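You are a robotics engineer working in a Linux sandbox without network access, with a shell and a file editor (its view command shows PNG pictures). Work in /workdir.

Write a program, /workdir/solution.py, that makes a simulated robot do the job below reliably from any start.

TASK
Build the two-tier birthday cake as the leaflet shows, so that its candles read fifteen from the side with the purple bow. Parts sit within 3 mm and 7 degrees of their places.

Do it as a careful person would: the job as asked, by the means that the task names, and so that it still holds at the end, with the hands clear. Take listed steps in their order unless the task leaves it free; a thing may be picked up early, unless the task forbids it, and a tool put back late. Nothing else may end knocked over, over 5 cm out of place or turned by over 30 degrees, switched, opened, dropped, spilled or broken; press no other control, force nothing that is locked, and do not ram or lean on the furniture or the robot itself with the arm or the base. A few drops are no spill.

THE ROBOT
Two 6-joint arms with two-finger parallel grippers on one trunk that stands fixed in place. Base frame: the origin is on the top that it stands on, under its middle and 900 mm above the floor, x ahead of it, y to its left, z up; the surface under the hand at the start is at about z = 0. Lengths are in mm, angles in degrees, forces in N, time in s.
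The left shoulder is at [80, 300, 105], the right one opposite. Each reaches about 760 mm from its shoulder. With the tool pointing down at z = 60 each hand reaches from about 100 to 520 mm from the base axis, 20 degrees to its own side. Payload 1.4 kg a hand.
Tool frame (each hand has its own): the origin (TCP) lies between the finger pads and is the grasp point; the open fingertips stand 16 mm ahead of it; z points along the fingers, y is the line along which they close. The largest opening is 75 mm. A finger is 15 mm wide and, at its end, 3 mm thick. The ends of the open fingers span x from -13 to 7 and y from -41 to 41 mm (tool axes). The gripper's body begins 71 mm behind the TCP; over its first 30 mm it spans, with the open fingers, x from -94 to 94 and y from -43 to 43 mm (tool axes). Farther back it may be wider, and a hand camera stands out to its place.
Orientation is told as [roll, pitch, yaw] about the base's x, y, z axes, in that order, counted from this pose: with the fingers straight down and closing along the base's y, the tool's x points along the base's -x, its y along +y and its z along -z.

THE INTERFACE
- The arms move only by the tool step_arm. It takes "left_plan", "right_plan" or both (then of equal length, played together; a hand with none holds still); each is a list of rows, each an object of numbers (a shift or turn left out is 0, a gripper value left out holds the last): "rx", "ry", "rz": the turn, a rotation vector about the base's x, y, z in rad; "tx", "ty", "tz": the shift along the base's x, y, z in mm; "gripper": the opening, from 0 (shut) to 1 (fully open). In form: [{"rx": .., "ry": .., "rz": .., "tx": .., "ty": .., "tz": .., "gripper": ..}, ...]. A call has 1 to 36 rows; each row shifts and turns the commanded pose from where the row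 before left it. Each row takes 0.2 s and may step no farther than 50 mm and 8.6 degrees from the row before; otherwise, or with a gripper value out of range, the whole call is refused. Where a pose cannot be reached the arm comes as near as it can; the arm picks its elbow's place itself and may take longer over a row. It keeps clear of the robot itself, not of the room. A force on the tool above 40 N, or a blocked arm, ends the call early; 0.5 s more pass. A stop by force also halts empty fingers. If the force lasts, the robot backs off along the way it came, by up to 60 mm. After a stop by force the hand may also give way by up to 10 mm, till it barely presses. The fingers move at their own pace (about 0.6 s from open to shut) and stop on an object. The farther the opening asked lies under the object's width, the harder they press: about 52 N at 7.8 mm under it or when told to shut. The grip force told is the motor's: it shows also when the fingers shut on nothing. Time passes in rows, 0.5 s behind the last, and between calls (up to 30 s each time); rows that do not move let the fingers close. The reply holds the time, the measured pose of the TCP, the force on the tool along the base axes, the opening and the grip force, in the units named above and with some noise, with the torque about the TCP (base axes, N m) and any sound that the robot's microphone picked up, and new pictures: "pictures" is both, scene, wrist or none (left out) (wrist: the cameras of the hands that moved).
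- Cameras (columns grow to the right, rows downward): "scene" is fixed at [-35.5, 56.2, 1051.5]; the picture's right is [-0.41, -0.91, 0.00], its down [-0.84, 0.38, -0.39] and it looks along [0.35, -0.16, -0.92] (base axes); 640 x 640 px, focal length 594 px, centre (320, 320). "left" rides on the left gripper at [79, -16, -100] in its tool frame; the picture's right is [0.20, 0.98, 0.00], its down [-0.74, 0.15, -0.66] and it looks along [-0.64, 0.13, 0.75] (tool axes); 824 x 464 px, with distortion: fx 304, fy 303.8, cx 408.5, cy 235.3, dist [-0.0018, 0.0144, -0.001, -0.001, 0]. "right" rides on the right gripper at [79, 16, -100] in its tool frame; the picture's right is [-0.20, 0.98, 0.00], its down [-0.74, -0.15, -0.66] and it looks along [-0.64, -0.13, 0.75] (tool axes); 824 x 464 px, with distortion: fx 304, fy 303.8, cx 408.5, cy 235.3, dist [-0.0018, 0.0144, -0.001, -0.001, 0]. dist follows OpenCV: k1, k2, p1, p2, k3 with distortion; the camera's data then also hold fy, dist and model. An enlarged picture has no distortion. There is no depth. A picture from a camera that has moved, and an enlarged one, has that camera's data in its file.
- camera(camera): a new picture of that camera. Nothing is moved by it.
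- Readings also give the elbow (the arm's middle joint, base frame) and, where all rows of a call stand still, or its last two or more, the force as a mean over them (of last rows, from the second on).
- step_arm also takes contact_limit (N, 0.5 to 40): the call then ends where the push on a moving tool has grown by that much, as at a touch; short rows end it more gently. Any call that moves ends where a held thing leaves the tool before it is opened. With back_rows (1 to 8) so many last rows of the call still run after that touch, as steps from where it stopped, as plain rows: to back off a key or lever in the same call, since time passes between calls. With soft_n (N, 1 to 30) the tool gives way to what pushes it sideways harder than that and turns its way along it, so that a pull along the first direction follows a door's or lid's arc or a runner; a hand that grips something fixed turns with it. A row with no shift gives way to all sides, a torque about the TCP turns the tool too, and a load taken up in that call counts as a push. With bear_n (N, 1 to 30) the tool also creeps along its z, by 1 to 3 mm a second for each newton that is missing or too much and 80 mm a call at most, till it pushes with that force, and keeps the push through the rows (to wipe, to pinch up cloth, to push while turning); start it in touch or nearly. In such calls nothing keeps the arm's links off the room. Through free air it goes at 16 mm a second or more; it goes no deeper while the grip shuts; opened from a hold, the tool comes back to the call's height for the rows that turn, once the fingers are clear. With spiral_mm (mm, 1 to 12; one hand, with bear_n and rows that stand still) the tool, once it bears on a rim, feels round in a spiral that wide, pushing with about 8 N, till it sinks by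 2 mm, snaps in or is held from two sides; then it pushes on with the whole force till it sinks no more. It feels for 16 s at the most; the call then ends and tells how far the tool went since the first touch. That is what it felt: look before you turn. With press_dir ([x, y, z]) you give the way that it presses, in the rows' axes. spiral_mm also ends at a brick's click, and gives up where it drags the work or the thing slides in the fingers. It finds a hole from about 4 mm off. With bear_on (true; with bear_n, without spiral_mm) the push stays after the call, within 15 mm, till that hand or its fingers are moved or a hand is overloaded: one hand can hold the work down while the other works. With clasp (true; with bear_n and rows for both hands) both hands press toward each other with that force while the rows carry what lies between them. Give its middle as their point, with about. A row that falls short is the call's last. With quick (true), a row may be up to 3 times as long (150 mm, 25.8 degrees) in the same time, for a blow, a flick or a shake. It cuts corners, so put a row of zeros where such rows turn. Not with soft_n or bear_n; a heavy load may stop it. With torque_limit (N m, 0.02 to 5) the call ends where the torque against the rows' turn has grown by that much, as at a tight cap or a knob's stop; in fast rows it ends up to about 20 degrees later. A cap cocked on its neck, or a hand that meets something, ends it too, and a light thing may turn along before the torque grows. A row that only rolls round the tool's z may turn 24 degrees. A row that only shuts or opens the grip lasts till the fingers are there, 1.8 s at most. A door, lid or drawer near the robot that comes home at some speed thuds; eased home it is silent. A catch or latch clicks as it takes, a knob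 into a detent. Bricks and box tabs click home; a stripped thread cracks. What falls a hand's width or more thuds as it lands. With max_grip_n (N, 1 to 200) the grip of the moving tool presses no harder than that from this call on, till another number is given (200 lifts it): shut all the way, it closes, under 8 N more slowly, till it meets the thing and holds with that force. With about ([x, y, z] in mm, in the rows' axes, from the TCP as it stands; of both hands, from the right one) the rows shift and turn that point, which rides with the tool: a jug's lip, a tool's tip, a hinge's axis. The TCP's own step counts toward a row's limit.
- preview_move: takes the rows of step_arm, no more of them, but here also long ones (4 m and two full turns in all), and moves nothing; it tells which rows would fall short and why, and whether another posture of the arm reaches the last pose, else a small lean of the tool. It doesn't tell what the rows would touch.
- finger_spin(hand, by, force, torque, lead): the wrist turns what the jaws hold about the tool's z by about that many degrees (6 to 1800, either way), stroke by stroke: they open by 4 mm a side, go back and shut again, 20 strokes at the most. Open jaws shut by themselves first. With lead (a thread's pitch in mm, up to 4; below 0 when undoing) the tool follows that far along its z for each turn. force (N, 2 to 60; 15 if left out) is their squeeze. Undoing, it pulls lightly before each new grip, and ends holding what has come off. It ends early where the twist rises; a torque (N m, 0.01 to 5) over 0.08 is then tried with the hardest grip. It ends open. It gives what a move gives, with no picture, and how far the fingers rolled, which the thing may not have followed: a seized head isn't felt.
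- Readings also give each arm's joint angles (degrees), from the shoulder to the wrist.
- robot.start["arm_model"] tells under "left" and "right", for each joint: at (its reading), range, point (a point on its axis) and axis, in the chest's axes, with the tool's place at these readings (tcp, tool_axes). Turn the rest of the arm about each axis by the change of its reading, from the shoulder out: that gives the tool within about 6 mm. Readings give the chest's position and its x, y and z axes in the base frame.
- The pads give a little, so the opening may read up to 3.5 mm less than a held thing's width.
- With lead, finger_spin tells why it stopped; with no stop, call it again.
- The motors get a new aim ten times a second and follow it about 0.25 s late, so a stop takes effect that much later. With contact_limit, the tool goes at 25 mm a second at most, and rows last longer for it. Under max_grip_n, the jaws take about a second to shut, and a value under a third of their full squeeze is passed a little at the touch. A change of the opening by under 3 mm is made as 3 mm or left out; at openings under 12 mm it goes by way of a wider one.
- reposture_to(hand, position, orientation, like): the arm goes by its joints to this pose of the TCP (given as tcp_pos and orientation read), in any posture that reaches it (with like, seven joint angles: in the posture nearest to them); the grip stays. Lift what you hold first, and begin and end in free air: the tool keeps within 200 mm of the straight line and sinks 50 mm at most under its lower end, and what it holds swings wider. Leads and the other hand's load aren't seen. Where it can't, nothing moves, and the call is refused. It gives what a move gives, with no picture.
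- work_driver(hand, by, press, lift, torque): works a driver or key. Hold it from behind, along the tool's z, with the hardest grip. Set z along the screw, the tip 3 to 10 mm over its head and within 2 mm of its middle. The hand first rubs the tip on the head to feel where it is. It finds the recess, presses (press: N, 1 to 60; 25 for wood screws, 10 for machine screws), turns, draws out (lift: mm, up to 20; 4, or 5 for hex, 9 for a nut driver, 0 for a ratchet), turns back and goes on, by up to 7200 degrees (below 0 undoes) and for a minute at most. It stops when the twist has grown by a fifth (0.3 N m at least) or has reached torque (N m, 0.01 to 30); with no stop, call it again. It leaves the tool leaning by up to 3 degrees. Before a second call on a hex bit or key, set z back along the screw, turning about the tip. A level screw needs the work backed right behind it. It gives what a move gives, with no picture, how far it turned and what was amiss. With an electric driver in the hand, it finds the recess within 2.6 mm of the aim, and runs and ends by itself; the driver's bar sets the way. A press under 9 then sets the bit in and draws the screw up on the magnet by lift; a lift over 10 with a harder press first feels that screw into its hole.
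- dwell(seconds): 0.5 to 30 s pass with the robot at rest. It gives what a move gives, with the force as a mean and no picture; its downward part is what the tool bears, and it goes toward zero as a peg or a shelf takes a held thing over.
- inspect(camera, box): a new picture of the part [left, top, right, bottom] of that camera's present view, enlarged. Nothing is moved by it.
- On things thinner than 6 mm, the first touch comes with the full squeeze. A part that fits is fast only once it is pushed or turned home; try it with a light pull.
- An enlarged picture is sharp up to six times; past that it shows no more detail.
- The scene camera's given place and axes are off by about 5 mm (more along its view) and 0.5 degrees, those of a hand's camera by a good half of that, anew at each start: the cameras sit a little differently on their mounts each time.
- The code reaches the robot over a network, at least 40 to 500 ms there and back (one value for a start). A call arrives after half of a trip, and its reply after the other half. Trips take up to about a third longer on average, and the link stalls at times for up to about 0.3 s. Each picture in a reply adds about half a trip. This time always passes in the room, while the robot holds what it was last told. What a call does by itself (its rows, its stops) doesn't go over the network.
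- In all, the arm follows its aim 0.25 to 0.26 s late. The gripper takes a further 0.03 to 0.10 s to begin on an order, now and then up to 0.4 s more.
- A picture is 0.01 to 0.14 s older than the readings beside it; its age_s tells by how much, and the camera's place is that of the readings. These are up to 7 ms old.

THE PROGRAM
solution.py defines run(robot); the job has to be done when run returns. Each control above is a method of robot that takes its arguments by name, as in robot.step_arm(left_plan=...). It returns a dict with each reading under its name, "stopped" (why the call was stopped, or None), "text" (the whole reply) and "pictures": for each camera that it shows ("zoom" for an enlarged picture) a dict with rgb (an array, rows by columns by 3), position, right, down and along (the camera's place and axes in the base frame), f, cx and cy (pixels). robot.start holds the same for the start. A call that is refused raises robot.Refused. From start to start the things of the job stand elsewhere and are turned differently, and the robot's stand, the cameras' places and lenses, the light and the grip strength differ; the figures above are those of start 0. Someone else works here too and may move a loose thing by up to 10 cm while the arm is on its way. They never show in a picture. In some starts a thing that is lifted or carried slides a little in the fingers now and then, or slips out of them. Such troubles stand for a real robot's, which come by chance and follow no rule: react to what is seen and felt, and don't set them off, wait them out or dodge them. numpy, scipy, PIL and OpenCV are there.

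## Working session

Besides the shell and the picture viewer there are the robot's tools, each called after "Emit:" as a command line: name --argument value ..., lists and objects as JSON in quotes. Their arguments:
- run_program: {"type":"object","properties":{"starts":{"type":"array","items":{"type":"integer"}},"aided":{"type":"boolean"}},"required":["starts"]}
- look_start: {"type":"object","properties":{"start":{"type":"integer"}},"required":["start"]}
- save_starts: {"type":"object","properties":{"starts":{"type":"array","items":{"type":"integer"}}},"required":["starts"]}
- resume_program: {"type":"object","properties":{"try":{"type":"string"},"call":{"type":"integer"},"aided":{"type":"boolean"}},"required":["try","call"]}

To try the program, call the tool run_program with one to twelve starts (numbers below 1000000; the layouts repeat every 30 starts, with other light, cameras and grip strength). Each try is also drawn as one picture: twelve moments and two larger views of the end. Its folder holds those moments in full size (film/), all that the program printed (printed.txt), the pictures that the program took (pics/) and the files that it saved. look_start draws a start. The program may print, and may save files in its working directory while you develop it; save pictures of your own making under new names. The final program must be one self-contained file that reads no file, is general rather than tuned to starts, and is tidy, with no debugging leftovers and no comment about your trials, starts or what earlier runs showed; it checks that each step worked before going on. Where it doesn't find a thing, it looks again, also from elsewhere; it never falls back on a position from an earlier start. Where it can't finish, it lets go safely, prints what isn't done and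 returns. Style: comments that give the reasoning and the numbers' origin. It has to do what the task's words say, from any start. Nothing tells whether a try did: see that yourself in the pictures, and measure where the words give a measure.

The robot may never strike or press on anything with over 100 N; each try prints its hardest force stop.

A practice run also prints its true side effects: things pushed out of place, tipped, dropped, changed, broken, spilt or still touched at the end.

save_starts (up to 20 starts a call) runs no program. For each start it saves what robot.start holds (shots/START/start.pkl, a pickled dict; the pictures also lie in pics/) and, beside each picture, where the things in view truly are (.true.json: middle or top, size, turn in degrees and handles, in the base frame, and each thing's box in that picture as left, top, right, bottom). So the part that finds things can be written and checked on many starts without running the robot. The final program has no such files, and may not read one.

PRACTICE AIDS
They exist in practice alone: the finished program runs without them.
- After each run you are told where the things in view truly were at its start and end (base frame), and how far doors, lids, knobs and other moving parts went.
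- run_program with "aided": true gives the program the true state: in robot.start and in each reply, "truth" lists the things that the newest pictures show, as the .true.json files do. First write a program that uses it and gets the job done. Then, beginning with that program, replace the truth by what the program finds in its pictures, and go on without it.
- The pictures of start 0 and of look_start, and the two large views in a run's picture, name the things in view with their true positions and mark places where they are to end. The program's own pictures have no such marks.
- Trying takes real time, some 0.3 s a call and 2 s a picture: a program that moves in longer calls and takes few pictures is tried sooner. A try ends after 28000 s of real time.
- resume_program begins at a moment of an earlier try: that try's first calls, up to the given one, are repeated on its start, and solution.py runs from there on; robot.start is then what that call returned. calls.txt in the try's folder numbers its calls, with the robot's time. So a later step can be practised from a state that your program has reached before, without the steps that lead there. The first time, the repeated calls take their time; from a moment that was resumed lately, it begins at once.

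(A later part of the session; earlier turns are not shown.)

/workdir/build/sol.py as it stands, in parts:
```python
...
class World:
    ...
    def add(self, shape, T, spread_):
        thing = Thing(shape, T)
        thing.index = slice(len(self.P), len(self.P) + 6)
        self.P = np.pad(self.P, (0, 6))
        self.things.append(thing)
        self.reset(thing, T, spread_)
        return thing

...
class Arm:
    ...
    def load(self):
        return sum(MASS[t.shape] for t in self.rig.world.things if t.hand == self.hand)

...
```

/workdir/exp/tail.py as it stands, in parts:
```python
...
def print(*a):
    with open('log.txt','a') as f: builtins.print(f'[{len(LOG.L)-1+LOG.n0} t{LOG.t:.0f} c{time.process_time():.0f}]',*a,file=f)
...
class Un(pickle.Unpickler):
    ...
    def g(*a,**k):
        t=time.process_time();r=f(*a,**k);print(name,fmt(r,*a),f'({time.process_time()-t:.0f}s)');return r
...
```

```bash
cd /workdir; cat exp/x3.py | head -40; for r in runs/015_*; do echo "== $r"; grep "SHUT\|lost\|shut" $r/log.txt | cut -c1-200 | head -6; done
```

```text
def _run(robot):
    s=int(os.getcwd().split('start')[-1])
    job=Job(robot);job.eyes.survey();w=job.world;job.rig.views=[];dump(job,'job.pkl')
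    T={}
    for n,k,r in LOG.L:
        for t in r.get('truth',[]):
            if 'centre' in t: T[t['name'],tuple(np.round(np.array(t['centre'])/8))]=t
    big=[t for t in T.values() if t['name']=='large pink cake'][0];G=pose((*big['centre'][:2],0),rot(2,(big['yaw']-90)*DEG))@inv(job.eyes.cake.T)
    print('cake yaw off',to_twist(G)[5]/DEG,[t.shape.name for t in w.things if t.shape not in MASS])
    for th in w.things:
        if th.shape in MASS:
            c=(G@th.T@th.shape.middle)[:3,3];t=min([t for t in T.values() if t['name']==NAMES[th.shape.name]],key=lambda t:np.linalg.norm(c-t['centre']))
            e=np.linalg.norm(c-t['centre']);dt=np.arccos(np.clip(th.T[2,2],-1,1))/DEG-t['tilt']
            if e>7 or abs(dt)>12: print('WRONG',th.shape.name,c.round(),t['centre'],round(dt),getattr(th,'score',0))
    print('found',sum(t.shape in MASS for t in w.things))
    if s in GENTLES:
        GENTLE[:]=GENTLES[s];job.aim=job.places[8];sm=w.named(SMALL_CAKE)[0];g=Grips.of(SMALL_CAKE)
        for k in range(3):
            T2=sm.T@pose(R=rot(2,(k+1)*np.pi/2));n=len(LOG.L)
            p=best_grip(sm,'right',g,pick_costs(w,'right',sm,g,sm.T)+pick_costs(w,'right',sm,g,T2),T2);print(fplan(p))
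            job.take(p);job.set_down(sm,T2)
            print('forces',[(r['right_gripper_width'],r['right_finger_force']) for _,_,r in LOG.L[n:] if r.get('right_finger_force',0)>1.5])
GENTLES={53:(8,9.5),55:(8,200),56:(7.5,7.8),57:(7,200),58:(7,9.5),59:(0,7.8)}
== runs/015_start60
[71 t167 c8] SHUT 0 5 [(10.2, 2.4), (10.2, 3.5), (10.2, 3.0), (10.2, 3.8), (10.2, 3.5)]
[72 t168 c8] shot shut r 10.2 3.6 [ 338. -387.  109.] [([335.0, -387.0, 73.0], 0, -91.0)]
[103 t225 c8] SHUT 0 6 [(10.2, 29.3), (10.2, 4.8), (10.2, 4.1), (10.2, 4.6), (10.2, 4.6)]
[104 t226 c8] shot shut r 10.2 5.1 [ 336. -386.  108.] [([332.0, -386.0, 73.0], 0, -92.0)]
[134 t281 c9] SHUT 0 7 [(11.2, 17.4), (10.6, 3.8), (10.6, 3.7), (10.6, 2.9), (10.6, 3.1)]
[135 t282 c9] shot shut r 10.6 3.5 [ 334. -384.  109.] [([329.0, -384.0, 73.0], 0, -92.0)]
== runs/015_start61
[68 t158 c8] lost
[84 t176 c8] lost
[103 t197 c8] SHUT 9.0 200 [(7.0, 42.3), (9.8, 0.0), (9.8, 0.0), (9.8, 0.1), (9.8, 0.1)]
[104 t198 c8] shot shut r 9.8 0.0 [ 319. -247.  111.] [([318.0, -251.0, 73.0], 0, -86.0)]
[134 t251 c9] SHUT 8.6 200 [(9.4, 0.0), (9.4, 0.0), (9.4, 0.0), (9.4, 0.1), (9.4, 0.1)]
[135 t252 c9] shot shut r 9.4 0.1 [ 321. -245.  113.] [([319.0, -248.0, 73.0], 0, -87.0)]
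== runs/015_start63
[69 t151 c7] SHUT 0 4 [(10.9, 2.2), (10.9, 2.3), (10.9, 2.3), (10.9, 2.1), (10.9, 1.9)]
[70 t152 c8] shot shut r 10.9 2.1 [ 334. -320.  108.] [([332.0, -321.0, 73.0], 0, -89.0)]
[98 t202 c8] SHUT 0 5.5 [(8.3, 20.0), (6.1, 47.1), (5.8, 6.2), (6.1, 6.7), (6.1, 6.6)]
[99 t203 c8] shot shut r 6.1 6.7 [ 332. -319.  108.] [([334.0, -324.0, 73.0], 0, -94.0)]
[130 t254 c9] SHUT 0 6.5 [(5.8, 3.6), (5.8, 4.7), (6.1, 4.9), (6.1, 5.6), (6.1, 5.3)]
[131 t255 c9] shot shut r 6.1 5.3 [ 334. -320.  108.] [([332.0, -321.0, 73.0], 0, -95.0)]
== runs/015_start64
[70 t172 c9] SHUT 0 5 [(10.7, 4.3), (10.9, 4.7), (10.9, 4.4), (10.9, 4.4), (11.1, 5.7)]
[71 t173 c9] shot shut r 10.9 5.3 [ 308. -436.  113.] [([311.0, -436.0, 73.0], 1, -93.0)]
[99 t229 c9] SHUT 0 6 [(10.4, 4.8), (10.4, 4.4), (10.4, 4.3), (10.4, 5.0), (10.4, 4.6)]
[100 t230 c9] shot shut r 10.4 4.5 [ 309. -437.  114.] [([312.0, -438.0, 73.0], 1, -97.0)]
[128 t286 c10] SHUT 0 7 [(9.9, 5.7), (9.9, 5.4), (9.9, 5.5), (9.9, 5.1), (9.9, 5.3)]
[129 t287 c10] shot shut r 9.9 4.4 [ 310. -433.  112.] [([312.0, -434.0, 73.0], 0, -102.0)]
== runs/015_start65
[67 t151 c9] lost
== runs/015_start66
[70 t160 c9] SHUT 9 6 [(10.1, 3.6), (10.1, 4.0), (10.1, 4.1), (10.1, 4.6), (10.1, 4.0)]
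[71 t160 c9] shot shut r 10.1 4.7 [ 336. -428.  119.] [([338.0, -425.0, 73.0], 0, -90.0)]
[99 t210 c10] SHUT 8.5 6.5 [(10.5, 3.4), (10.5, 3.2), (10.5, 3.4), (10.5, 4.0), (10.5, 3.6)]
[100 t211 c10] shot shut r 10.5 4.0 [ 338. -431.  118.] [([339.0, -427.0, 73.0], 1, -96.0)]
[128 t262 c11] SHUT 8 7 [(10.1, 4.9), (10.1, 4.7), (10.1, 3.6), (10.1, 4.5), (10.1, 4.5)]
[129 t263 c11] shot shut r 10.1 4.6 [ 340. -432.  119.] [([340.0, -428.0, 73.0], 0, -101.0)]
== runs/015_start67
[69 t152 c8] SHUT 0 4 [(10.8, 2.9), (10.8, 3.0), (10.8, 3.2), (10.8, 3.4), (10.8, 3.1)]
[70 t153 c8] shot shut r 10.8 3.4 [ 314. -434.  115.] [([312.0, -430.0, 73.0], 1, -88.0)]
[98 t201 c8] SHUT 0 5.5 [(11.2, 7.8), (10.8, 5.1), (10.5, 4.1), (10.5, 3.3), (10.5, 3.3)]
[99 t202 c8] shot shut r 9.4 25.1 [ 313. -434.  116.] [([312.0, -432.0, 73.0], 0, -93.0)]
[127 t251 c9] SHUT 0 6.5 [(8.4, 20.6), (7.0, 4.0), (7.3, 5.2), (7.3, 5.2), (7.3, 5.2)]
[128 t252 c9] shot shut r 7.3 5.7 [ 314. -435.  117.] [([310.0, -430.0, 73.0], 0, -93.0)]
== runs/015_start68
[69 t168 c7] SHUT 0 5 [(10.3, 4.1), (10.3, 4.2), (10.3, 3.9), (10.3, 4.0), (10.3, 4.6)]
[70 t170 c7] shot shut r 10.3 4.3 [ 338. -221.  108.] [([339.0, -224.0, 73.0], 1, -90.0)]
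[98 t226 c8] SHUT 0 6 [(10.1, 3.9), (10.1, 4.2), (10.3, 4.2), (10.3, 4.9), (10.3, 5.4)]
[99 t227 c8] shot shut r 10.3 5.1 [ 335. -222.  109.] [([337.0, -225.0, 73.0], 1, -95.0)]
[127 t283 c9] SHUT 0 7 [(10.1, 3.7), (10.1, 3.8), (10.1, 4.2), (10.1, 3.8), (10.1, 4.3)]
[128 t284 c9] shot shut r 10.1 4.3 [ 335. -222.  110.] [([337.0, -226.0, 73.0], 0, -99.0)]
== runs/015_start69
[66 t146 c7] lost
[82 t163 c7] lost
[101 t181 c8] SHUT 9.0 200 [(9.2, 3.5), (9.2, 3.9), (8.9, 3.6), (9.2, 4.4), (9.2, 4.0)]
[102 t182 c8] shot shut r 9.2 4.5 [ 317. -289.  113.] [([317.0, -294.0, 73.0], 0, -87.0)]
[126 t227 c9] lost
== runs/015_start70
[73 t166 c9] SHUT 9 6 [(9.8, 3.3), (10.1, 3.9), (10.1, 3.7), (10.1, 4.1), (10.1, 3.7)]
[74 t166 c9] shot shut r 10.1 4.1 [ 337. -435.  105.] [([335.0, -438.0, 73.0], 0, -90.0)]
[102 t218 c9] SHUT 8.5 6.5 [(10.5, 2.1), (10.9, 4.1), (10.9, 4.0), (10.9, 4.0), (10.5, 4.0)]
[103 t219 c9] shot shut r 10.5 3.7 [ 334. -432.  104.] [([332.0, -436.0, 73.0], 0, -92.0)]
[131 t271 c10] SHUT 8 7 [(9.4, 3.2), (9.8, 4.6), (9.8, 4.9), (9.8, 4.2), (9.8, 4.5)]
[132 t272 c10] shot shut r 9.8 4.5 [ 336. -434.  103.] [([333.0, -437.0, 73.0], 0, -97.0)]
== runs/015_start71
[68 t159 c9] SHUT 0 4 [(11.2, 5.9), (10.9, 3.8), (10.9, 4.0), (10.9, 3.7), (10.9, 3.4)]
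[69 t160 c9] shot shut r 10.9 3.5 [ 331. -366.  108.] [([332.0, -368.0, 73.0], 0, -91.0)]
[97 t213 c9] SHUT 0 5.5 [(11.4, 5.0), (11.1, 3.3), (9.6, 19.1), (9.1, 4.3), (9.2, 5.5)]
[98 t214 c9] shot shut r 9.2 5.1 [ 328. -366.  110.] [([330.0, -369.0, 73.0], 0, -96.0)]
[125 t267 c10] SHUT 0 6.5 [(9.4, 21.7), (8.6, 4.6), (8.7, 5.4), (8.7, 5.3), (8.7, 5.6)]
[126 t268 c10] shot shut r 8.7 6.0 [ 328. -366.  107.] [([327.0, -367.0, 73.0], 0, -97.0)]
== runs/015_start74
[69 t156 c8] SHUT 9 6 [(10.4, 4.4), (10.5, 4.1), (10.5, 4.6), (10.4, 4.0), (10.5, 4.7)]
[70 t157 c8] shot shut r 10.4 3.6 [ 310. -346.  104.] [([311.0, -347.0, 73.0], 0, -92.0)]
[98 t208 c9] SHUT 8.5 6.5 [(10.4, 4.0), (10.4, 4.3), (10.5, 4.3), (10.5, 4.6), (10.5, 3.9)]
[99 t208 c9] shot shut r 10.5 4.1 [ 305. -347.  104.] [([306.0, -349.0, 73.0], 1, -97.0)]
[127 t258 c9] SHUT 8 7 [(10.0, 5.6), (10.0, 5.2), (10.0, 5.1), (9.9, 4.7), (9.9, 4.8)]
[128 t259 c9] shot shut r 9.9 5.1 [ 300. -346.  105.] [([301.0, -348.0, 73.0], 0, -102.0)]
```

```bash
cd /workdir; python3 - <<'E'
import pickle,glob
seen=set()
for f in ['runs/017_start87/log.pkl']+glob.glob('runs/00[3-9]*/log.pkl')[:8]:
    try: L=pickle.load(open(f,'rb'))
    except Exception as e: continue
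    for x in L:
        if len(x)==3 and x[0] not in seen:
            seen.add(x[0]);print(x[0],[k for k in x[2] if 'left' not in k][:14],x[2]['text'][:150].replace('\n','|'))
for s in (85,87,88,89,90,94,95):
    L=pickle.load(open(f'runs/017_start{s}/log.pkl','rb'))
    for i,(n,k,r) in enumerate(L):
        if k.get('max_grip_n')==7:
            print(s,i,[(L[j][2]['right_gripper_width'],L[j][2]['right_finger_force'],round(L[j][2]['time']-L[j-1][2]['time'],1)) for j in range(i-1,i+5) if 'right_gripper_width' in L[j][2]])
E
cat runs/017_start87/calls.txt | sed -n '388,394p' | cut -c1-200
```

```text
start ['stopped', 'text', 'time', 'right_tcp_pos', 'right_orientation', 'right_force', 'right_torque', 'right_gripper_width', 'right_finger_force', 'right_joint angles', 'right_elbow', 'chest position', 'chest axes', 'truth'] time: 0.0|left_tcp_pos: [398.0, 294.5, 119.2]|left_orientation: [-0.6, 0.2, 0.3]|left_force: [-0.1, -0.6, 0.6]|left_torque: [-0.01, -0.02, -0.02]|left
step_arm ['stopped', 'text', 'time', 'right_tcp_pos', 'right_orientation', 'right_force', 'right_torque', 'right_gripper_width', 'right_finger_force', 'right_joint angles', 'right_elbow', 'chest position', 'chest axes', 'truth'] time: 2.6|left_tcp_pos: [350.3, 302.0, 311.3]|left_orientation: [0.5, -39.8, 0.0]|left_force: [0.5, -1.3, -2.4]|left_torque: [-0.02, 0.08, 0.02]|left_
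preview_move ['stopped', 'text', 'every row is in reach', 'truth', 'pictures'] every row is in reach
reposture_to ['stopped', 'text', 'time', 'right_tcp_pos', 'right_orientation', 'right_force', 'right_torque', 'right_gripper_width', 'right_finger_force', 'right_joint angles', 'right_elbow', 'chest position', 'chest axes', 'truth'] time: 441.9|left_tcp_pos: [154.6, -155.5, 117.8]|left_orientation: [1.7, -45.9, -17.8]|left_force: [-0.8, -0.7, 0.2]|left_torque: [0.01, 0.0, 0.04]|le
dwell ['stopped', 'text', 'time', 'right_tcp_pos', 'right_orientation', 'right_force', 'right_mean force', 'right_torque', 'right_gripper_width', 'right_finger_force', 'right_joint angles', 'right_elbow', 'chest position', 'chest axes'] time: 678.0|left_tcp_pos: [261.5, -48.1, 107.9]|left_orientation: [9.9, -74.6, -95.0]|left_force: [1.3, -2.4, -1.3]|left_mean force: [1.35, -2.47, -1.
camera ['stopped', 'text', 'taken', 'truth', 'pictures'] taken
inspect ['stopped', 'text', '2.62 times; it has an f, cx and cy of its own', 'truth', 'pictures'] 2.62 times; it has an f, cx and cy of its own
85 968 [(15.6, 0.0, 1.6), (10.8, 28.2, 1.2), (10.3, 3.0, 3.3), (9.8, 8.8, 1.1), (9.6, 7.5, 3.3), (9.6, 6.4, 1.7)]
87 390 [(16.2, 0.1, 1.2), (10.8, 4.9, 1.7), (10.3, 4.0, 3.1), (10.0, 8.7, 1.0), (9.7, 6.8, 3.0), (9.7, 6.2, 1.5)]
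87 628 [(16.5, 0.0, 1.4), (11.3, 4.3, 1.2), (9.7, 5.1, 3.1), (9.7, 4.7, 0.9), (9.7, 5.2, 3.2), (9.7, 4.7, 1.3)]
88 506 [(14.8, 0.0, 1.9), (11.3, 4.3, 1.5), (9.8, 4.4, 3.3), (9.8, 4.7, 1.2), (9.8, 5.5, 3.3), (9.8, 5.1, 1.6)]
88 743 [(17.2, 0.0, 1.6), (10.9, 5.5, 1.6), (9.4, 6.0, 3.3), (9.4, 4.7, 1.3), (9.4, 5.0, 3.3), (9.4, 4.4, 1.6)]
88 974 [(16.8, 0.2, 1.6), (10.5, 4.2, 1.6), (10.5, 4.8, 3.3), (10.1, 8.1, 1.3), (10.5, 9.3, 3.3), (9.8, 5.7, 1.6)]
88 1198 [(17.2, 0.1, 1.7), (9.0, 17.7, 1.8), (9.4, 4.2, 3.3), (9.8, 5.1, 1.2), (9.8, 5.2, 3.3), (9.4, 4.0, 1.6)]
89 364 [(15.0, 0.1, 1.8), (9.9, 7.9, 2.1), (9.5, 6.4, 3.1), (9.5, 5.6, 1.1), (9.5, 5.7, 3.5), (9.5, 6.0, 1.5)]
89 605 [(17.3, 0.1, 1.7), (11.2, 5.9, 1.6), (8.5, 29.6, 3.2), (8.8, 7.4, 1.1), (8.5, 5.6, 3.2), (8.5, 5.8, 1.3)]
90 486 [(17.4, 0.0, 1.2), (10.1, 37.7, 1.6), (9.9, 4.2, 3.1), (9.7, 8.9, 1.1), (9.5, 7.6, 3.1), (9.5, 7.6, 1.4)]
94 550 [(15.3, 0.0, 1.3), (10.5, 37.0, 1.3), (10.3, 3.2, 3.2), (9.9, 8.5, 1.1), (9.7, 7.1, 3.2), (9.7, 7.0, 1.5)]
94 788 [(16.2, 0.1, 1.5), (10.7, 4.7, 2.1), (10.5, 3.1, 3.2), (10.1, 8.0, 1.1), (9.7, 6.8, 3.2), (9.7, 6.1, 1.5)]
94 1031 [(16.4, 0.0, 1.5), (10.7, 3.0, 1.8), (10.5, 3.4, 3.2), (10.1, 8.4, 1.1), (9.7, 6.7, 3.3), (9.7, 6.6, 1.5)]
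94 1264 [(16.8, 0.1, 1.5), (10.9, 8.0, 1.5), (8.8, 23.1, 3.2), (7.1, 47.8, 0.5), (25.6, 0.1, 1.3), (25.6, 0.1, 1.8)]
95 556 [(14.3, 0.1, 1.7), (11.2, 4.2, 1.2), (15.4, 0.1, 3.1), (9.0, 0.0, 0.6), (26.0, 0.1, 1.2), (26.0, 0.0, 1.8)]
388 672.0 s step_arm
389 673.2 s step_arm
390 674.9 s step_arm
391 678.0 s dwell
392 679.0 s step_arm
393 682.0 s dwell
394 683.5 s step_arm
```

```bash
cd /workdir; cat > solution.py <<'E'
import os
def run(robot):
    s=int(os.getcwd().split('start')[-1]);k=s%6;out=open('log.txt','w');sg=[1]
    def call(n,g=None,move=True,**o):
        P=[]
        for h in range(2):
            rows=[]
            for i in range(n):
                rows.append({'tz':(1.0 if (i+sg[0])%2 else -1.0)*move})
            if g is not None: rows[0]['gripper']=g[h]/75
            P.append(rows)
        sg[0]+=n
        r=robot.step_arm(left_plan=P[0],right_plan=P[1],**o)
        return r['time'],[(r[h+'_gripper_width'],r[h+'_finger_force']) for h in('left','right')]
    def trial(w0,ask,most,n):
        call(2,(40,40),False,max_grip_n=200);t0,a=call(4,w0,False)
        t1,b=call(n,ask,max_grip_n=most);t2,c=call(1);t3,d=call(6)
        for h in range(2): print(f'{w0[h]}>{ask[h]} max{most} n{n} dt{t1-t0:.1f}',a[h][0],b[h],c[h],d[h],file=out,flush=True)
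    if k==0:
        for ask in(9,10.8,13,20):
            for w0 in((75,60),(45,15.5),(ask+3.3,ask+1.5)): trial(w0,(ask,ask),200,1)
    if k==1:
        for n in(1,2,3,4,5,6,8,10): trial((15.5,30),(8.7,8.7),7,n)
    if k==2:
        for n in(1,2,3,4,5,6,8,10,12): trial((15.5,22),(8.7,8.7),4,n)
    if k==3:
        for n in(1,2,3,4,5,6,8,10,12): trial((15.5,22),(0,0),2,n)
    if k==4:
        for n in(1,2,3,4,5): trial((10.5,10.5),(9.6,8.7),200,n);trial((10.5,10.5),(9.6,8.7),9.5,n)
    if k==5:
        for n in(1,2,3,4,5): trial((13,14),(10.6,10.6),200,n);trial((13,14),(10.6,10.6),9.5,n)
E
```

```text
(no output)
```

Emit:
run_program --starts '[60,61,32,63,64,65]' --aided true

```text
start 60: the program ran to its end; ended at 87 s after 60 calls; force stops 0; side effects: none; picture: runs/018_start60/film.png
truly, at the start (base frame, mm): large pink cake middle [272.0, -93.0, 40.0], turned -89.0 degrees; white cake pillar middle [551.0, 284.0, 57.0], turned -131.0 degrees; white cake pillar middle [569.0, 174.0, 47.0], turned -32.0 degrees; white cake pillar middle [561.0, 84.0, 18.0], turned -80.0 degrees; white cake pillar middle [329.0, 113.0, 57.0], turned -135.0 degrees; red rose pick middle [416.0, 313.0, 21.0], turned -92.0 degrees; red rose pick middle [426.0, 209.0, 21.0], turned 84.0 degrees; yellow rose pick middle [492.0, 58.0, 11.0], turned 77.0 degrees; yellow rose pick middle [438.0, -5.0, 11.0], turned 163.0 degrees; small pink cake middle [335.0, -387.0, 73.0], turned -91.0 degrees; purple five candle middle [190.0, -396.0, 44.0], turned -91.0 degrees; gold crown topper middle [114.0, -428.0, 14.0], turned -47.0 degrees; water bottle cap middle [382.0, 362.0, 7.0], turned -90.0 degrees; dark trimmings board middle [418.0, 205.0, 22.0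], turned -90.0 degrees; leaflet middle [548.0, -170.0, 133.0], turned -90.0 degrees; dark tier board middle [290.0, -407.0, 15.0], turned -91.0 degrees
truly, at the end (base frame, mm): large pink cake middle [272.0, -93.0, 40.0], turned -89.0 degrees; white cake pillar middle [551.0, 284.0, 57.0], turned -131.0 degrees; white cake pillar middle [569.0, 174.0, 47.0], turned -32.0 degrees; white cake pillar middle [561.0, 84.0, 18.0], turned -80.0 degrees; white cake pillar middle [329.0, 113.0, 57.0], turned -135.0 degrees; red rose pick middle [416.0, 313.0, 21.0], turned -92.0 degrees; red rose pick middle [426.0, 209.0, 21.0], turned 84.0 degrees; yellow rose pick middle [492.0, 58.0, 11.0], turned 77.0 degrees; yellow rose pick middle [438.0, -5.0, 11.0], turned 163.0 degrees; small pink cake middle [335.0, -387.0, 73.0], turned -91.0 degrees; purple five candle middle [190.0, -396.0, 44.0], turned -91.0 degrees; gold crown topper middle [114.0, -428.0, 14.0], turned -47.0 degrees; water bottle cap middle [382.0, 362.0, 7.0], turned -90.0 degrees; dark trimmings board middle [418.0, 205.0, 22.0], turned -90.0 degrees; leaflet middle [548.0, -170.0, 133.0], turned -90.0 degrees; dark tier board middle [290.0, -407.0, 15.0], turned -91.0 degrees

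start 61: the program ran to its end; ended at 70 s after 40 calls; force stops 0; side effects: none; picture: runs/018_start61/film.png
truly, at the start (base frame, mm): large pink cake middle [291.0, 61.0, 40.0], turned -93.0 degrees; white cake pillar middle [602.0, 355.0, 12.0], turned -116.0 degrees; white cake pillar middle [552.0, 425.0, 20.0], turned 95.0 degrees; white cake pillar middle [285.0, 214.0, 47.0], turned -101.0 degrees; white cake pillar middle [427.0, 289.0, 57.0], turned 25.0 degrees; red rose pick middle [667.0, 291.0, 11.0], turned -38.0 degrees; yellow rose pick middle [438.0, 268.0, 32.0], turned 166.0 degrees; yellow rose pick middle [364.0, 479.0, 36.0], turned 100.0 degrees; small pink cake middle [316.0, -252.0, 73.0], turned -86.0 degrees; purple one candle middle [167.0, -199.0, 44.0], turned -86.0 degrees; purple five candle middle [172.0, -273.0, 44.0], turned -86.0 degrees; gold crown topper middle [239.0, -127.0, 19.0], turned -6.0 degrees; dark trimmings board middle [418.0, 355.0, 22.0], turned -90.0 degrees; dark tier board middle [273.0, -276.0, 15.0], turned -86.0 degrees; purple mug middle [612.0, -367.0, 46.0], turned -25.0 degrees; water bottle cap middle [382.0, 512.0, 7.0], turned -90.0 degrees
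truly, at the end (base frame, mm): large pink cake middle [291.0, 61.0, 40.0], turned -93.0 degrees; white cake pillar middle [602.0, 355.0, 12.0], turned -116.0 degrees; white cake pillar middle [552.0, 425.0, 20.0], turned 95.0 degrees; white cake pillar middle [285.0, 214.0, 47.0], turned -101.0 degrees; white cake pillar middle [427.0, 289.0, 57.0], turned 25.0 degrees; red rose pick middle [667.0, 291.0, 11.0], turned -38.0 degrees; yellow rose pick middle [438.0, 268.0, 32.0], turned 166.0 degrees; yellow rose pick middle [364.0, 479.0, 36.0], turned 100.0 degrees; small pink cake middle [316.0, -252.0, 73.0], turned -86.0 degrees; purple one candle middle [167.0, -199.0, 44.0], turned -86.0 degrees; purple five candle middle [172.0, -273.0, 44.0], turned -86.0 degrees; gold crown topper middle [239.0, -127.0, 19.0], turned -6.0 degrees; dark trimmings board middle [418.0, 355.0, 22.0], turned -90.0 degrees; dark tier board middle [273.0, -276.0, 15.0], turned -86.0 degrees; purple mug middle [612.0, -367.0, 46.0], turned -25.0 degrees; water bottle cap middle [382.0, 512.0, 7.0], turned -90.0 degrees

start 32: the program ran to its end; ended at 80 s after 45 calls; force stops 0; side effects: none; picture: runs/018_start32/film.png
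truly, at the start (base frame, mm): large pink cake middle [291.0, 67.0, 40.0], turned -93.0 degrees; white cake pillar middle [281.0, 465.0, 57.0], turned 78.0 degrees; white cake pillar middle [430.0, 311.0, 57.0], turned 127.0 degrees; white cake pillar middle [487.0, 495.0, 47.0], turned 133.0 degrees; white cake pillar middle [542.0, 298.0, 57.0], turned 41.0 degrees; red rose pick middle [157.0, 327.0, 22.0], turned -138.0 degrees; red rose pick middle [407.0, 377.0, 21.0], turned -144.0 degrees; yellow rose pick middle [182.0, 232.0, 22.0], turned -95.0 degrees; yellow rose pick middle [514.0, 370.0, 34.0], turned -43.0 degrees; small pink cake middle [317.0, -202.0, 73.0], turned -84.0 degrees; purple one candle middle [166.0, -153.0, 44.0], turned -84.0 degrees; purple five candle middle [173.0, -227.0, 44.0], turned -84.0 degrees; gold crown topper middle [127.0, -101.0, 35.0], turned 34.0 degrees; dark tier board middle [274.0, -226.0, 15.0], turned -84.0 degrees; water bottle cap middle [382.0, 512.0, 7.0], turned -90.0 degrees; purple mug middle [616.0, -341.0, 46.0], turned -20.0 degrees
truly, at the end (base frame, mm): large pink cake middle [291.0, 67.0, 40.0], turned -93.0 degrees; white cake pillar middle [281.0, 465.0, 57.0], turned 78.0 degrees; white cake pillar middle [430.0, 311.0, 57.0], turned 127.0 degrees; white cake pillar middle [487.0, 495.0, 47.0], turned 133.0 degrees; white cake pillar middle [542.0, 298.0, 57.0], turned 41.0 degrees; red rose pick middle [157.0, 327.0, 22.0], turned -138.0 degrees; red rose pick middle [407.0, 377.0, 21.0], turned -144.0 degrees; yellow rose pick middle [182.0, 232.0, 22.0], turned -95.0 degrees; yellow rose pick middle [514.0, 370.0, 34.0], turned -43.0 degrees; small pink cake middle [317.0, -202.0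, 73.0], turned -84.0 degrees; purple one candle middle [166.0, -153.0, 44.0], turned -84.0 degrees; purple five candle middle [173.0, -227.0, 44.0], turned -84.0 degrees; gold crown topper middle [127.0, -101.0, 35.0], turned 34.0 degrees; dark tier board middle [274.0, -226.0, 15.0], turned -84.0 degrees; water bottle cap middle [382.0, 512.0, 7.0], turned -90.0 degrees; purple mug middle [616.0, -341.0, 46.0], turned -20.0 degrees

start 63: the program ran to its end; ended at 73 s after 45 calls; force stops 0; side effects: none; picture: runs/018_start63/film.png
truly, at the start (base frame, mm): large pink cake middle [203.0, -19.0, 40.0], turned 0.0 degrees; white cake pillar middle [203.0, 194.0, 12.0], turned 92.0 degrees; white cake pillar middle [510.0, 334.0, 57.0], turned -137.0 degrees; white cake pillar middle [521.0, 230.0, 57.0], turned 122.0 degrees; white cake pillar middle [319.0, 224.0, 57.0], turned -110.0 degrees; red rose pick middle [175.0, 356.0, 11.0], turned -67.0 degrees; red rose pick middle [427.0, 241.0, 32.0], turned 178.0 degrees; yellow rose pick middle [558.0, 143.0, 17.0], turned -28.0 degrees; yellow rose pick middle [406.0, 334.0, 21.0], turned 126.0 degrees; small pink cake middle [333.0, -321.0, 73.0], turned -89.0 degrees; purple five candle middle [188.0, -334.0, 44.0], turned -89.0 degrees; gold crown topper middle [153.0, -467.0, 45.0], turned 124.0 degrees; dark trimmings board middle [418.0, 255.0, 22.0], turned -90.0 degrees; water bottle cap middle [382.0, 412.0, 7.0], turned -90.0 degrees; dark tier board middle [288.0, -342.0, 15.0], turned -89.0 degrees; leaflet middle [554.0, -113.0, 133.0], turned -91.0 degrees
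truly, at the end (base frame, mm): large pink cake middle [203.0, -19.0, 40.0], turned 0.0 degrees; white cake pillar middle [203.0, 194.0, 12.0], turned 92.0 degrees; white cake pillar middle [510.0, 334.0, 57.0], turned -137.0 degrees; white cake pillar middle [521.0, 230.0, 57.0], turned 122.0 degrees; white cake pillar middle [319.0, 224.0, 57.0], turned -110.0 degrees; red rose pick middle [175.0, 356.0, 11.0], turned -67.0 degrees; red rose pick middle [427.0, 241.0, 32.0], turned 178.0 degrees; yellow rose pick middle [558.0, 143.0, 17.0], turned -28.0 degrees; yellow rose pick middle [406.0, 334.0, 21.0], turned 126.0 degrees; small pink cake middle [333.0, -321.0, 73.0], turned -89.0 degrees; purple five candle middle [188.0, -334.0, 44.0], turned -89.0 degrees; gold crown topper middle [153.0, -467.0, 45.0], turned 124.0 degrees; dark trimmings board middle [418.0, 255.0, 22.0], turned -90.0 degrees; water bottle cap middle [382.0, 412.0, 7.0], turned -90.0 degrees; dark tier board middle [288.0, -342.0, 15.0], turned -89.0 degrees; leaflet middle [554.0, -113.0, 133.0], turned -91.0 degrees

start 64: the program ran to its end; ended at 78 s after 50 calls; force stops 0; side effects: none; picture: runs/018_start64/film.png
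truly, at the start (base frame, mm): large pink cake middle [275.0, -122.0, 40.0], turned -94.0 degrees; white cake pillar middle [549.0, 18.0, 47.0], turned -17.0 degrees; white cake pillar middle [567.0, 273.0, 47.0], turned -157.0 degrees; white cake pillar middle [301.0, 135.0, 57.0], turned -146.0 degrees; white cake pillar middle [519.0, 143.0, 57.0], turned 17.0 degrees; red rose pick middle [390.0, 45.0, 34.0], turned -98.0 degrees; red rose pick middle [418.0, 231.0, 21.0], turned 125.0 degrees; yellow rose pick middle [235.0, 77.0, 15.0], turned -30.0 degrees; yellow rose pick middle [564.0, 130.0, 17.0], turned 87.0 degrees; small pink cake middle [311.0, -436.0, 73.0], turned -92.0 degrees; purple one candle middle [169.0, -366.0, 44.0], turned -92.0 degrees; purple five candle middle [166.0, -441.0, 44.0], turned -92.0 degrees; gold crown topper middle [233.0, -549.0, 45.0], turned -25.0 degrees; water bottle cap middle [382.0, 312.0, 7.0], turned -90.0 degrees; leaflet middle [530.0, -239.0, 133.0], turned -89.0 degrees; dark trimmings board middle [418.0, 155.0, 22.0], turned -90.0 degrees
truly, at the end (base frame, mm): large pink cake middle [275.0, -122.0, 40.0], turned -94.0 degrees; white cake pillar middle [549.0, 18.0, 47.0], turned -17.0 degrees; white cake pillar middle [567.0, 273.0, 47.0], turned -157.0 degrees; white cake pillar middle [301.0, 135.0, 57.0], turned -146.0 degrees; white cake pillar middle [519.0, 143.0, 57.0], turned 17.0 degrees; red rose pick middle [390.0, 45.0, 34.0], turned -98.0 degrees; red rose pick middle [418.0, 231.0, 21.0], turned 125.0 degrees; yellow rose pick middle [235.0, 77.0, 15.0], turned -30.0 degrees; yellow rose pick middle [564.0, 130.0, 17.0], turned 87.0 degrees; small pink cake middle [311.0, -436.0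, 73.0], turned -92.0 degrees; purple one candle middle [169.0, -366.0, 44.0], turned -92.0 degrees; purple five candle middle [166.0, -441.0, 44.0], turned -92.0 degrees; gold crown topper middle [233.0, -549.0, 45.0], turned -25.0 degrees; water bottle cap middle [382.0, 312.0, 7.0], turned -90.0 degrees; leaflet middle [530.0, -239.0, 133.0], turned -89.0 degrees; dark trimmings board middle [418.0, 155.0, 22.0], turned -90.0 degrees

start 65: the program ran to its end; ended at 68 s after 50 calls; force stops 0; side effects: none; picture: runs/018_start65/film.png
truly, at the start (base frame, mm): large pink cake middle [293.0, -148.0, 40.0], turned -171.0 degrees; white cake pillar middle [536.0, 62.0, 57.0], turned 28.0 degrees; white cake pillar middle [521.0, 260.0, 57.0], turned 57.0 degrees; white cake pillar middle [558.0, 155.0, 20.0], turned -75.0 degrees; white cake pillar middle [409.0, 189.0, 33.0], turned -93.0 degrees; red rose pick middle [315.0, 292.0, 17.0], turned -162.0 degrees; red rose pick middle [431.0, -8.0, 22.0], turned 18.0 degrees; yellow rose pick middle [262.0, 41.0, 22.0], turned 24.0 degrees; small pink cake middle [325.0, -463.0, 73.0], turned -95.0 degrees; purple one candle middle [186.0, -386.0, 44.0], turned -95.0 degrees; purple five candle middle [180.0, -460.0, 44.0], turned -95.0 degrees; gold crown topper middle [303.0, -581.0, 45.0], turned 60.0 degrees; water bottle cap middle [382.0, 312.0, 7.0], turned -90.0 degrees; leaflet middle [547.0, -210.0, 133.0], turned -89.0 degrees; dark trimmings board middle [418.0, 155.0, 22.0], turned -90.0 degrees; dark tier board middle [279.0, -479.0, 15.0], turned -95.0 degrees
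truly, at the end (base frame, mm): large pink cake middle [293.0, -148.0, 40.0], turned -171.0 degrees; white cake pillar middle [536.0, 62.0, 57.0], turned 28.0 degrees; white cake pillar middle [521.0, 260.0, 57.0], turned 57.0 degrees; white cake pillar middle [558.0, 155.0, 20.0], turned -75.0 degrees; white cake pillar middle [409.0, 189.0, 33.0], turned -93.0 degrees; red rose pick middle [315.0, 292.0, 17.0], turned -162.0 degrees; red rose pick middle [431.0, -8.0, 22.0], turned 18.0 degrees; yellow rose pick middle [262.0, 41.0, 22.0], turned 24.0 degrees; small pink cake middle [325.0, -463.0, 73.0], turned -95.0 degrees; purple one candle middle [186.0, -386.0, 44.0], turned -95.0 degrees; purple five candle middle [180.0, -460.0, 44.0], turned -95.0 degrees; gold crown topper middle [303.0, -581.0, 45.0], turned 60.0 degrees; water bottle cap middle [382.0, 312.0, 7.0], turned -90.0 degrees; leaflet middle [547.0, -210.0, 133.0], turned -89.0 degrees; dark trimmings board middle [418.0, 155.0, 22.0], turned -90.0 degrees; dark tier board middle [279.0, -479.0, 15.0], turned -95.0 degrees
```

```bash
cd /workdir; for s in 60 61 32 63 64 65; do echo "== $s"; sort -s -k1,2 runs/018_start$s/log.txt; done
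```

```text
== 60
10.5>9 max200 n1 dt1.0 10.2 (10.2, 0.0) (10.2, 0.1) (10.2, 0.0)
12.3>10.8 max200 n1 dt1.4 12.5 (11.2, 0.1) (11.2, 0.0) (11.2, 0.1)
12.3>9 max200 n1 dt1.0 12.2 (8.6, 0.0) (8.6, 0.0) (8.6, 0.1)
14.100000000000001>10.8 max200 n1 dt1.4 14.5 (10.6, 0.0) (10.6, 0.1) (10.6, 0.1)
14.5>13 max200 n1 dt1.5 14.5 (14.5, 0.1) (14.5, 0.1) (14.5, 0.1)
15.5>10.8 max200 n1 dt1.1 15.5 (10.6, 0.1) (10.6, 0.1) (10.6, 0.0)
15.5>13 max200 n1 dt1.1 15.5 (12.5, 0.0) (12.5, 0.1) (12.5, 0.1)
15.5>20 max200 n1 dt1.1 15.5 (19.5, 0.2) (19.5, 0.1) (19.5, 0.1)
15.5>9 max200 n1 dt1.1 15.5 (9.2, 0.0) (9.2, 0.0) (9.2, 0.0)
16.3>13 max200 n1 dt1.5 16.2 (13.2, 0.1) (13.2, 0.0) (13.2, 0.1)
21.5>20 max200 n1 dt1.5 21.4 (21.4, 0.0) (21.4, 0.0) (21.4, 0.2)
23.3>20 max200 n1 dt1.5 23.4 (20.5, 0.0) (20.5, 0.2) (20.5, 0.1)
45>10.8 max200 n1 dt1.1 44.6 (10.6, 0.0) (10.6, 0.0) (10.6, 0.1)
45>13 max200 n1 dt1.1 45.2 (13.2, 0.1) (13.2, 0.0) (13.2, 0.1)
45>20 max200 n1 dt1.1 45.5 (20.5, 0.1) (20.5, 0.1) (20.5, 0.0)
45>9 max200 n1 dt1.1 44.6 (9.2, 0.0) (9.2, 0.0) (9.2, 0.1)
60>10.8 max200 n1 dt1.4 60.1 (10.6, 0.2) (10.6, 0.2) (10.6, 0.1)
60>13 max200 n1 dt1.3 60.1 (12.5, 0.1) (12.5, 0.2) (12.5, 0.2)
60>20 max200 n1 dt1.4 59.7 (19.5, 0.1) (19.5, 0.0) (19.5, 0.0)
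60>9 max200 n1 dt1.3 60.1 (9.6, 0.1) (9.6, 0.0) (9.6, 0.1)
75>10.8 max200 n1 dt1.4 74.6 (10.6, 0.1) (10.6, 0.2) (10.6, 0.0)
75>13 max200 n1 dt1.3 74.6 (13.2, 0.1) (13.2, 0.1) (13.2, 0.1)
75>20 max200 n1 dt1.4 74.9 (20.5, 0.0) (20.5, 0.0) (20.5, 0.1)
75>9 max200 n1 dt1.3 74.9 (8.6, 0.0) (8.6, 0.0) (8.6, 0.1)
== 61
15.5>8.7 max7 n1 dt2.8 16.1 (8.0, 0.1) (8.0, 0.2) (8.0, 0.0)
15.5>8.7 max7 n2 dt2.8 16.1 (8.0, 0.1) (8.0, 0.0) (8.0, 0.1)
15.5>8.7 max7 n3 dt2.5 16.1 (10.1, 0.2) (10.1, 0.0) (10.1, 0.0)
15.5>8.7 max7 n4 dt2.6 16.1 (8.0, 0.0) (8.0, 0.1) (8.0, 0.1)
15.5>8.7 max7 n5 dt3.4 16.1 (8.0, 0.1) (8.0, 0.1) (8.0, 0.0)
15.5>8.7 max7 n6 dt3.1 16.1 (8.0, 0.2) (8.0, 0.1) (8.0, 0.1)
15.5>8.7 max7 n8 dt3.5 16.1 (8.0, 0.0) (8.0, 0.1) (8.0, 0.0)
15.5>8.7 max7 n10 dt3.7 16.1 (8.0, 0.1) (8.0, 0.0) (8.0, 0.0)
30>8.7 max7 n1 dt2.8 30.1 (8.0, 0.0) (8.0, 0.0) (8.0, 0.1)
30>8.7 max7 n2 dt2.8 30.1 (8.0, 0.1) (8.0, 0.1) (8.0, 0.1)
30>8.7 max7 n3 dt2.5 30.1 (8.0, 0.1) (8.0, 0.0) (8.0, 0.0)
30>8.7 max7 n4 dt2.6 29.7 (9.4, 0.1) (9.4, 0.0) (9.4, 0.0)
30>8.7 max7 n5 dt3.4 29.7 (10.5, 0.1) (12.2, 0.2) (9.1, 0.1)
30>8.7 max7 n6 dt3.1 30.1 (8.8, 0.0) (8.8, 0.0) (8.8, 0.1)
30>8.7 max7 n8 dt3.5 29.7 (9.8, 0.1) (9.8, 0.1) (9.8, 0.1)
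30>8.7 max7 n10 dt3.7 29.7 (8.0, 0.1) (8.0, 0.1) (8.0, 0.0)
== 32
15.5>8.7 max4 n1 dt2.5 15.9 (8.1, 0.1) (8.1, 0.1) (8.1, 0.0)
15.5>8.7 max4 n2 dt2.3 15.1 (8.4, 0.1) (8.4, 0.0) (8.4, 0.1)
15.5>8.7 max4 n3 dt2.0 15.4 (9.2, 0.1) (9.2, 0.0) (9.2, 0.0)
15.5>8.7 max4 n4 dt2.2 15.1 (8.4, 0.0) (8.4, 0.1) (8.4, 0.1)
15.5>8.7 max4 n5 dt2.4 15.4 (7.0, 0.0) (7.0, 0.0) (7.0, 0.0)
15.5>8.7 max4 n6 dt2.5 15.1 (8.4, 0.0) (8.4, 0.0) (8.4, 0.0)
15.5>8.7 max4 n8 dt3.0 15.4 (9.2, 0.0) (9.2, 0.0) (9.2, 0.0)
15.5>8.7 max4 n10 dt3.5 15.1 (8.1, 0.1) (8.1, 0.1) (8.1, 0.0)
15.5>8.7 max4 n12 dt3.7 15.1 (8.9, 0.0) (8.9, 0.0) (8.9, 0.0)
22>8.7 max4 n1 dt2.5 21.9 (8.1, 0.1) (8.1, 0.1) (8.1, 0.1)
22>8.7 max4 n2 dt2.3 21.9 (8.1, 0.0) (8.1, 0.1) (8.1, 0.1)
22>8.7 max4 n3 dt2.0 22.1 (8.1, 0.1) (8.1, 0.0) (8.1, 0.0)
22>8.7 max4 n4 dt2.2 22.1 (8.4, 0.1) (8.4, 0.0) (8.4, 0.1)
22>8.7 max4 n5 dt2.4 22.4 (9.2, 0.0) (9.2, 0.1) (9.2, 0.0)
22>8.7 max4 n6 dt2.5 22.1 (8.4, 0.1) (8.4, 0.1) (8.4, 0.1)
22>8.7 max4 n8 dt3.0 22.4 (8.4, 0.2) (8.4, 0.0) (8.4, 0.1)
22>8.7 max4 n10 dt3.5 21.6 (9.2, 0.0) (9.2, 0.0) (9.2, 0.1)
22>8.7 max4 n12 dt3.7 22.1 (8.1, 0.1) (8.1, 0.0) (8.1, 0.0)
== 63
15.5>0 max2 n1 dt1.7 16.0 (0.0, 0.0) (0.0, 0.1) (0.0, 0.1)
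15.5>0 max2 n2 dt2.0 16.0 (0.0, 0.1) (0.0, 0.1) (0.0, 0.0)
15.5>0 max2 n3 dt2.2 16.0 (0.0, 0.1) (0.0, 0.0) (0.0, 0.0)
15.5>0 max2 n4 dt2.3 16.0 (0.0, 0.0) (0.0, 0.0) (0.0, 0.0)
15.5>0 max2 n5 dt2.6 16.0 (0.0, 0.0) (0.0, 0.1) (0.0, 0.0)
15.5>0 max2 n6 dt2.7 16.0 (0.0, 0.1) (0.0, 0.1) (0.0, 0.1)
15.5>0 max2 n8 dt3.2 16.0 (0.0, 0.1) (0.0, 0.1) (0.0, 0.1)
15.5>0 max2 n10 dt3.6 16.0 (0.0, 0.2) (0.0, 0.0) (0.0, 0.0)
15.5>0 max2 n12 dt3.9 16.0 (0.0, 0.1) (0.0, 0.0) (0.0, 0.0)
22>0 max2 n1 dt1.7 22.1 (0.0, 0.0) (0.0, 0.0) (0.0, 0.1)
22>0 max2 n2 dt2.0 22.1 (0.0, 0.0) (0.0, 0.1) (0.0, 0.1)
22>0 max2 n3 dt2.2 22.1 (0.0, 0.0) (0.0, 0.0) (0.0, 0.2)
22>0 max2 n4 dt2.3 22.1 (0.0, 34.2) (0.0, 34.7) (0.0, 34.2)
22>0 max2 n5 dt2.6 22.1 (0.0, 0.1) (0.0, 0.0) (0.0, 0.0)
22>0 max2 n6 dt2.7 22.1 (0.0, 0.1) (0.0, 0.0) (0.0, 0.0)
22>0 max2 n8 dt3.2 22.1 (0.0, 0.0) (0.0, 0.0) (0.0, 0.0)
22>0 max2 n10 dt3.6 22.1 (0.0, 0.0) (0.0, 0.0) (0.0, 0.1)
22>0 max2 n12 dt3.9 22.1 (0.0, 0.1) (0.0, 0.0) (0.0, 0.0)
== 64
10.5>8.7 max200 n1 dt1.4 11.1 (8.8, 0.1) (8.8, 0.0) (8.8, 0.0)
10.5>8.7 max200 n2 dt1.7 10.0 (10.0, 0.0) (10.0, 0.1) (10.0, 0.0)
10.5>8.7 max200 n3 dt1.4 10.0 (10.0, 0.1) (10.0, 0.1) (10.0, 0.1)
10.5>8.7 max200 n4 dt1.6 10.0 (10.0, 0.0) (10.0, 0.0) (10.0, 0.1)
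10.5>8.7 max200 n5 dt1.8 10.0 (10.0, 0.1) (10.0, 0.0) (10.0, 0.0)
10.5>8.7 max9.5 n1 dt1.4 10.9 (13.3, 0.1) (10.4, 0.0) (10.0, 0.1)
10.5>8.7 max9.5 n2 dt1.2 10.0 (10.0, 0.0) (10.0, 0.0) (10.0, 0.0)
10.5>8.7 max9.5 n3 dt1.4 10.0 (10.0, 0.0) (10.0, 0.0) (10.0, 0.0)
10.5>8.7 max9.5 n4 dt1.6 10.0 (10.0, 0.1) (10.0, 0.0) (10.0, 0.2)
10.5>8.7 max9.5 n5 dt1.8 10.0 (10.0, 0.0) (10.0, 0.1) (10.0, 0.2)
10.5>9.6 max200 n1 dt1.4 11.1 (9.9, 0.0) (9.9, 0.0) (9.9, 0.1)
10.5>9.6 max200 n2 dt1.7 10.9 (9.5, 0.1) (9.5, 0.0) (9.5, 0.1)
10.5>9.6 max200 n3 dt1.4 10.5 (10.5, 0.1) (10.5, 0.1) (10.5, 0.1)
10.5>9.6 max200 n4 dt1.6 10.5 (10.5, 0.0) (10.5, 0.0) (10.5, 0.1)
10.5>9.6 max200 n5 dt1.8 10.5 (10.5, 0.1) (10.5, 0.1) (10.5, 0.2)
10.5>9.6 max9.5 n1 dt1.4 10.9 (8.8, 0.0) (8.8, 0.0) (8.8, 0.0)
10.5>9.6 max9.5 n2 dt1.2 10.5 (10.5, 0.1) (10.5, 0.0) (10.5, 0.1)
10.5>9.6 max9.5 n3 dt1.4 10.5 (10.5, 0.1) (10.5, 0.1) (10.5, 0.1)
10.5>9.6 max9.5 n4 dt1.6 10.5 (10.5, 0.0) (10.5, 0.2) (10.5, 0.1)
10.5>9.6 max9.5 n5 dt1.8 10.5 (10.5, 0.0) (10.5, 0.0) (10.5, 0.0)
== 65
13>10.6 max200 n1 dt1.2 13.1 (11.0, 0.1) (11.0, 0.1) (11.0, 0.2)
13>10.6 max200 n2 dt1.5 12.9 (10.8, 0.0) (10.8, 0.0) (10.8, 0.1)
13>10.6 max200 n3 dt1.2 12.9 (10.8, 0.0) (10.8, 0.1) (10.8, 0.1)
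13>10.6 max200 n4 dt1.4 12.7 (10.1, 0.1) (10.1, 0.0) (10.1, 0.1)
13>10.6 max200 n5 dt1.5 13.1 (10.8, 0.0) (10.8, 0.0) (10.8, 0.2)
13>10.6 max9.5 n1 dt1.3 13.1 (10.8, 0.0) (10.8, 0.1) (10.8, 0.2)
13>10.6 max9.5 n2 dt1.5 12.9 (10.8, 0.0) (10.8, 0.1) (10.8, 0.1)
13>10.6 max9.5 n3 dt1.1 12.9 (10.8, 0.1) (10.8, 0.1) (10.8, 0.1)
13>10.6 max9.5 n4 dt1.9 13.1 (9.9, 0.2) (9.9, 0.0) (9.9, 0.0)
13>10.6 max9.5 n5 dt1.6 12.9 (10.8, 0.0) (10.8, 0.1) (10.8, 0.0)
14>10.6 max200 n1 dt1.2 14.0 (11.0, 0.1) (11.0, 0.1) (11.0, 0.1)
14>10.6 max200 n2 dt1.5 14.0 (11.0, 0.1) (11.0, 0.1) (11.0, 0.1)
14>10.6 max200 n3 dt1.2 14.0 (11.0, 0.0) (11.0, 0.0) (11.0, 0.1)
14>10.6 max200 n4 dt1.4 14.0 (11.0, 0.1) (11.0, 0.1) (11.0, 0.1)
14>10.6 max200 n5 dt1.5 14.0 (11.0, 0.0) (11.0, 0.1) (11.0, 0.1)
14>10.6 max9.5 n1 dt1.3 14.0 (9.9, 0.1) (9.9, 0.1) (9.9, 0.1)
14>10.6 max9.5 n2 dt1.5 14.0 (9.9, 0.2) (9.9, 0.1) (9.9, 0.0)
14>10.6 max9.5 n3 dt1.1 14.0 (9.9, 0.1) (9.9, 0.0) (9.9, 0.0)
14>10.6 max9.5 n4 dt1.9 14.0 (11.0, 0.1) (11.0, 0.0) (11.0, 0.0)
14>10.6 max9.5 n5 dt1.6 14.0 (9.9, 0.2) (9.9, 0.0) (9.9, 0.0)
```

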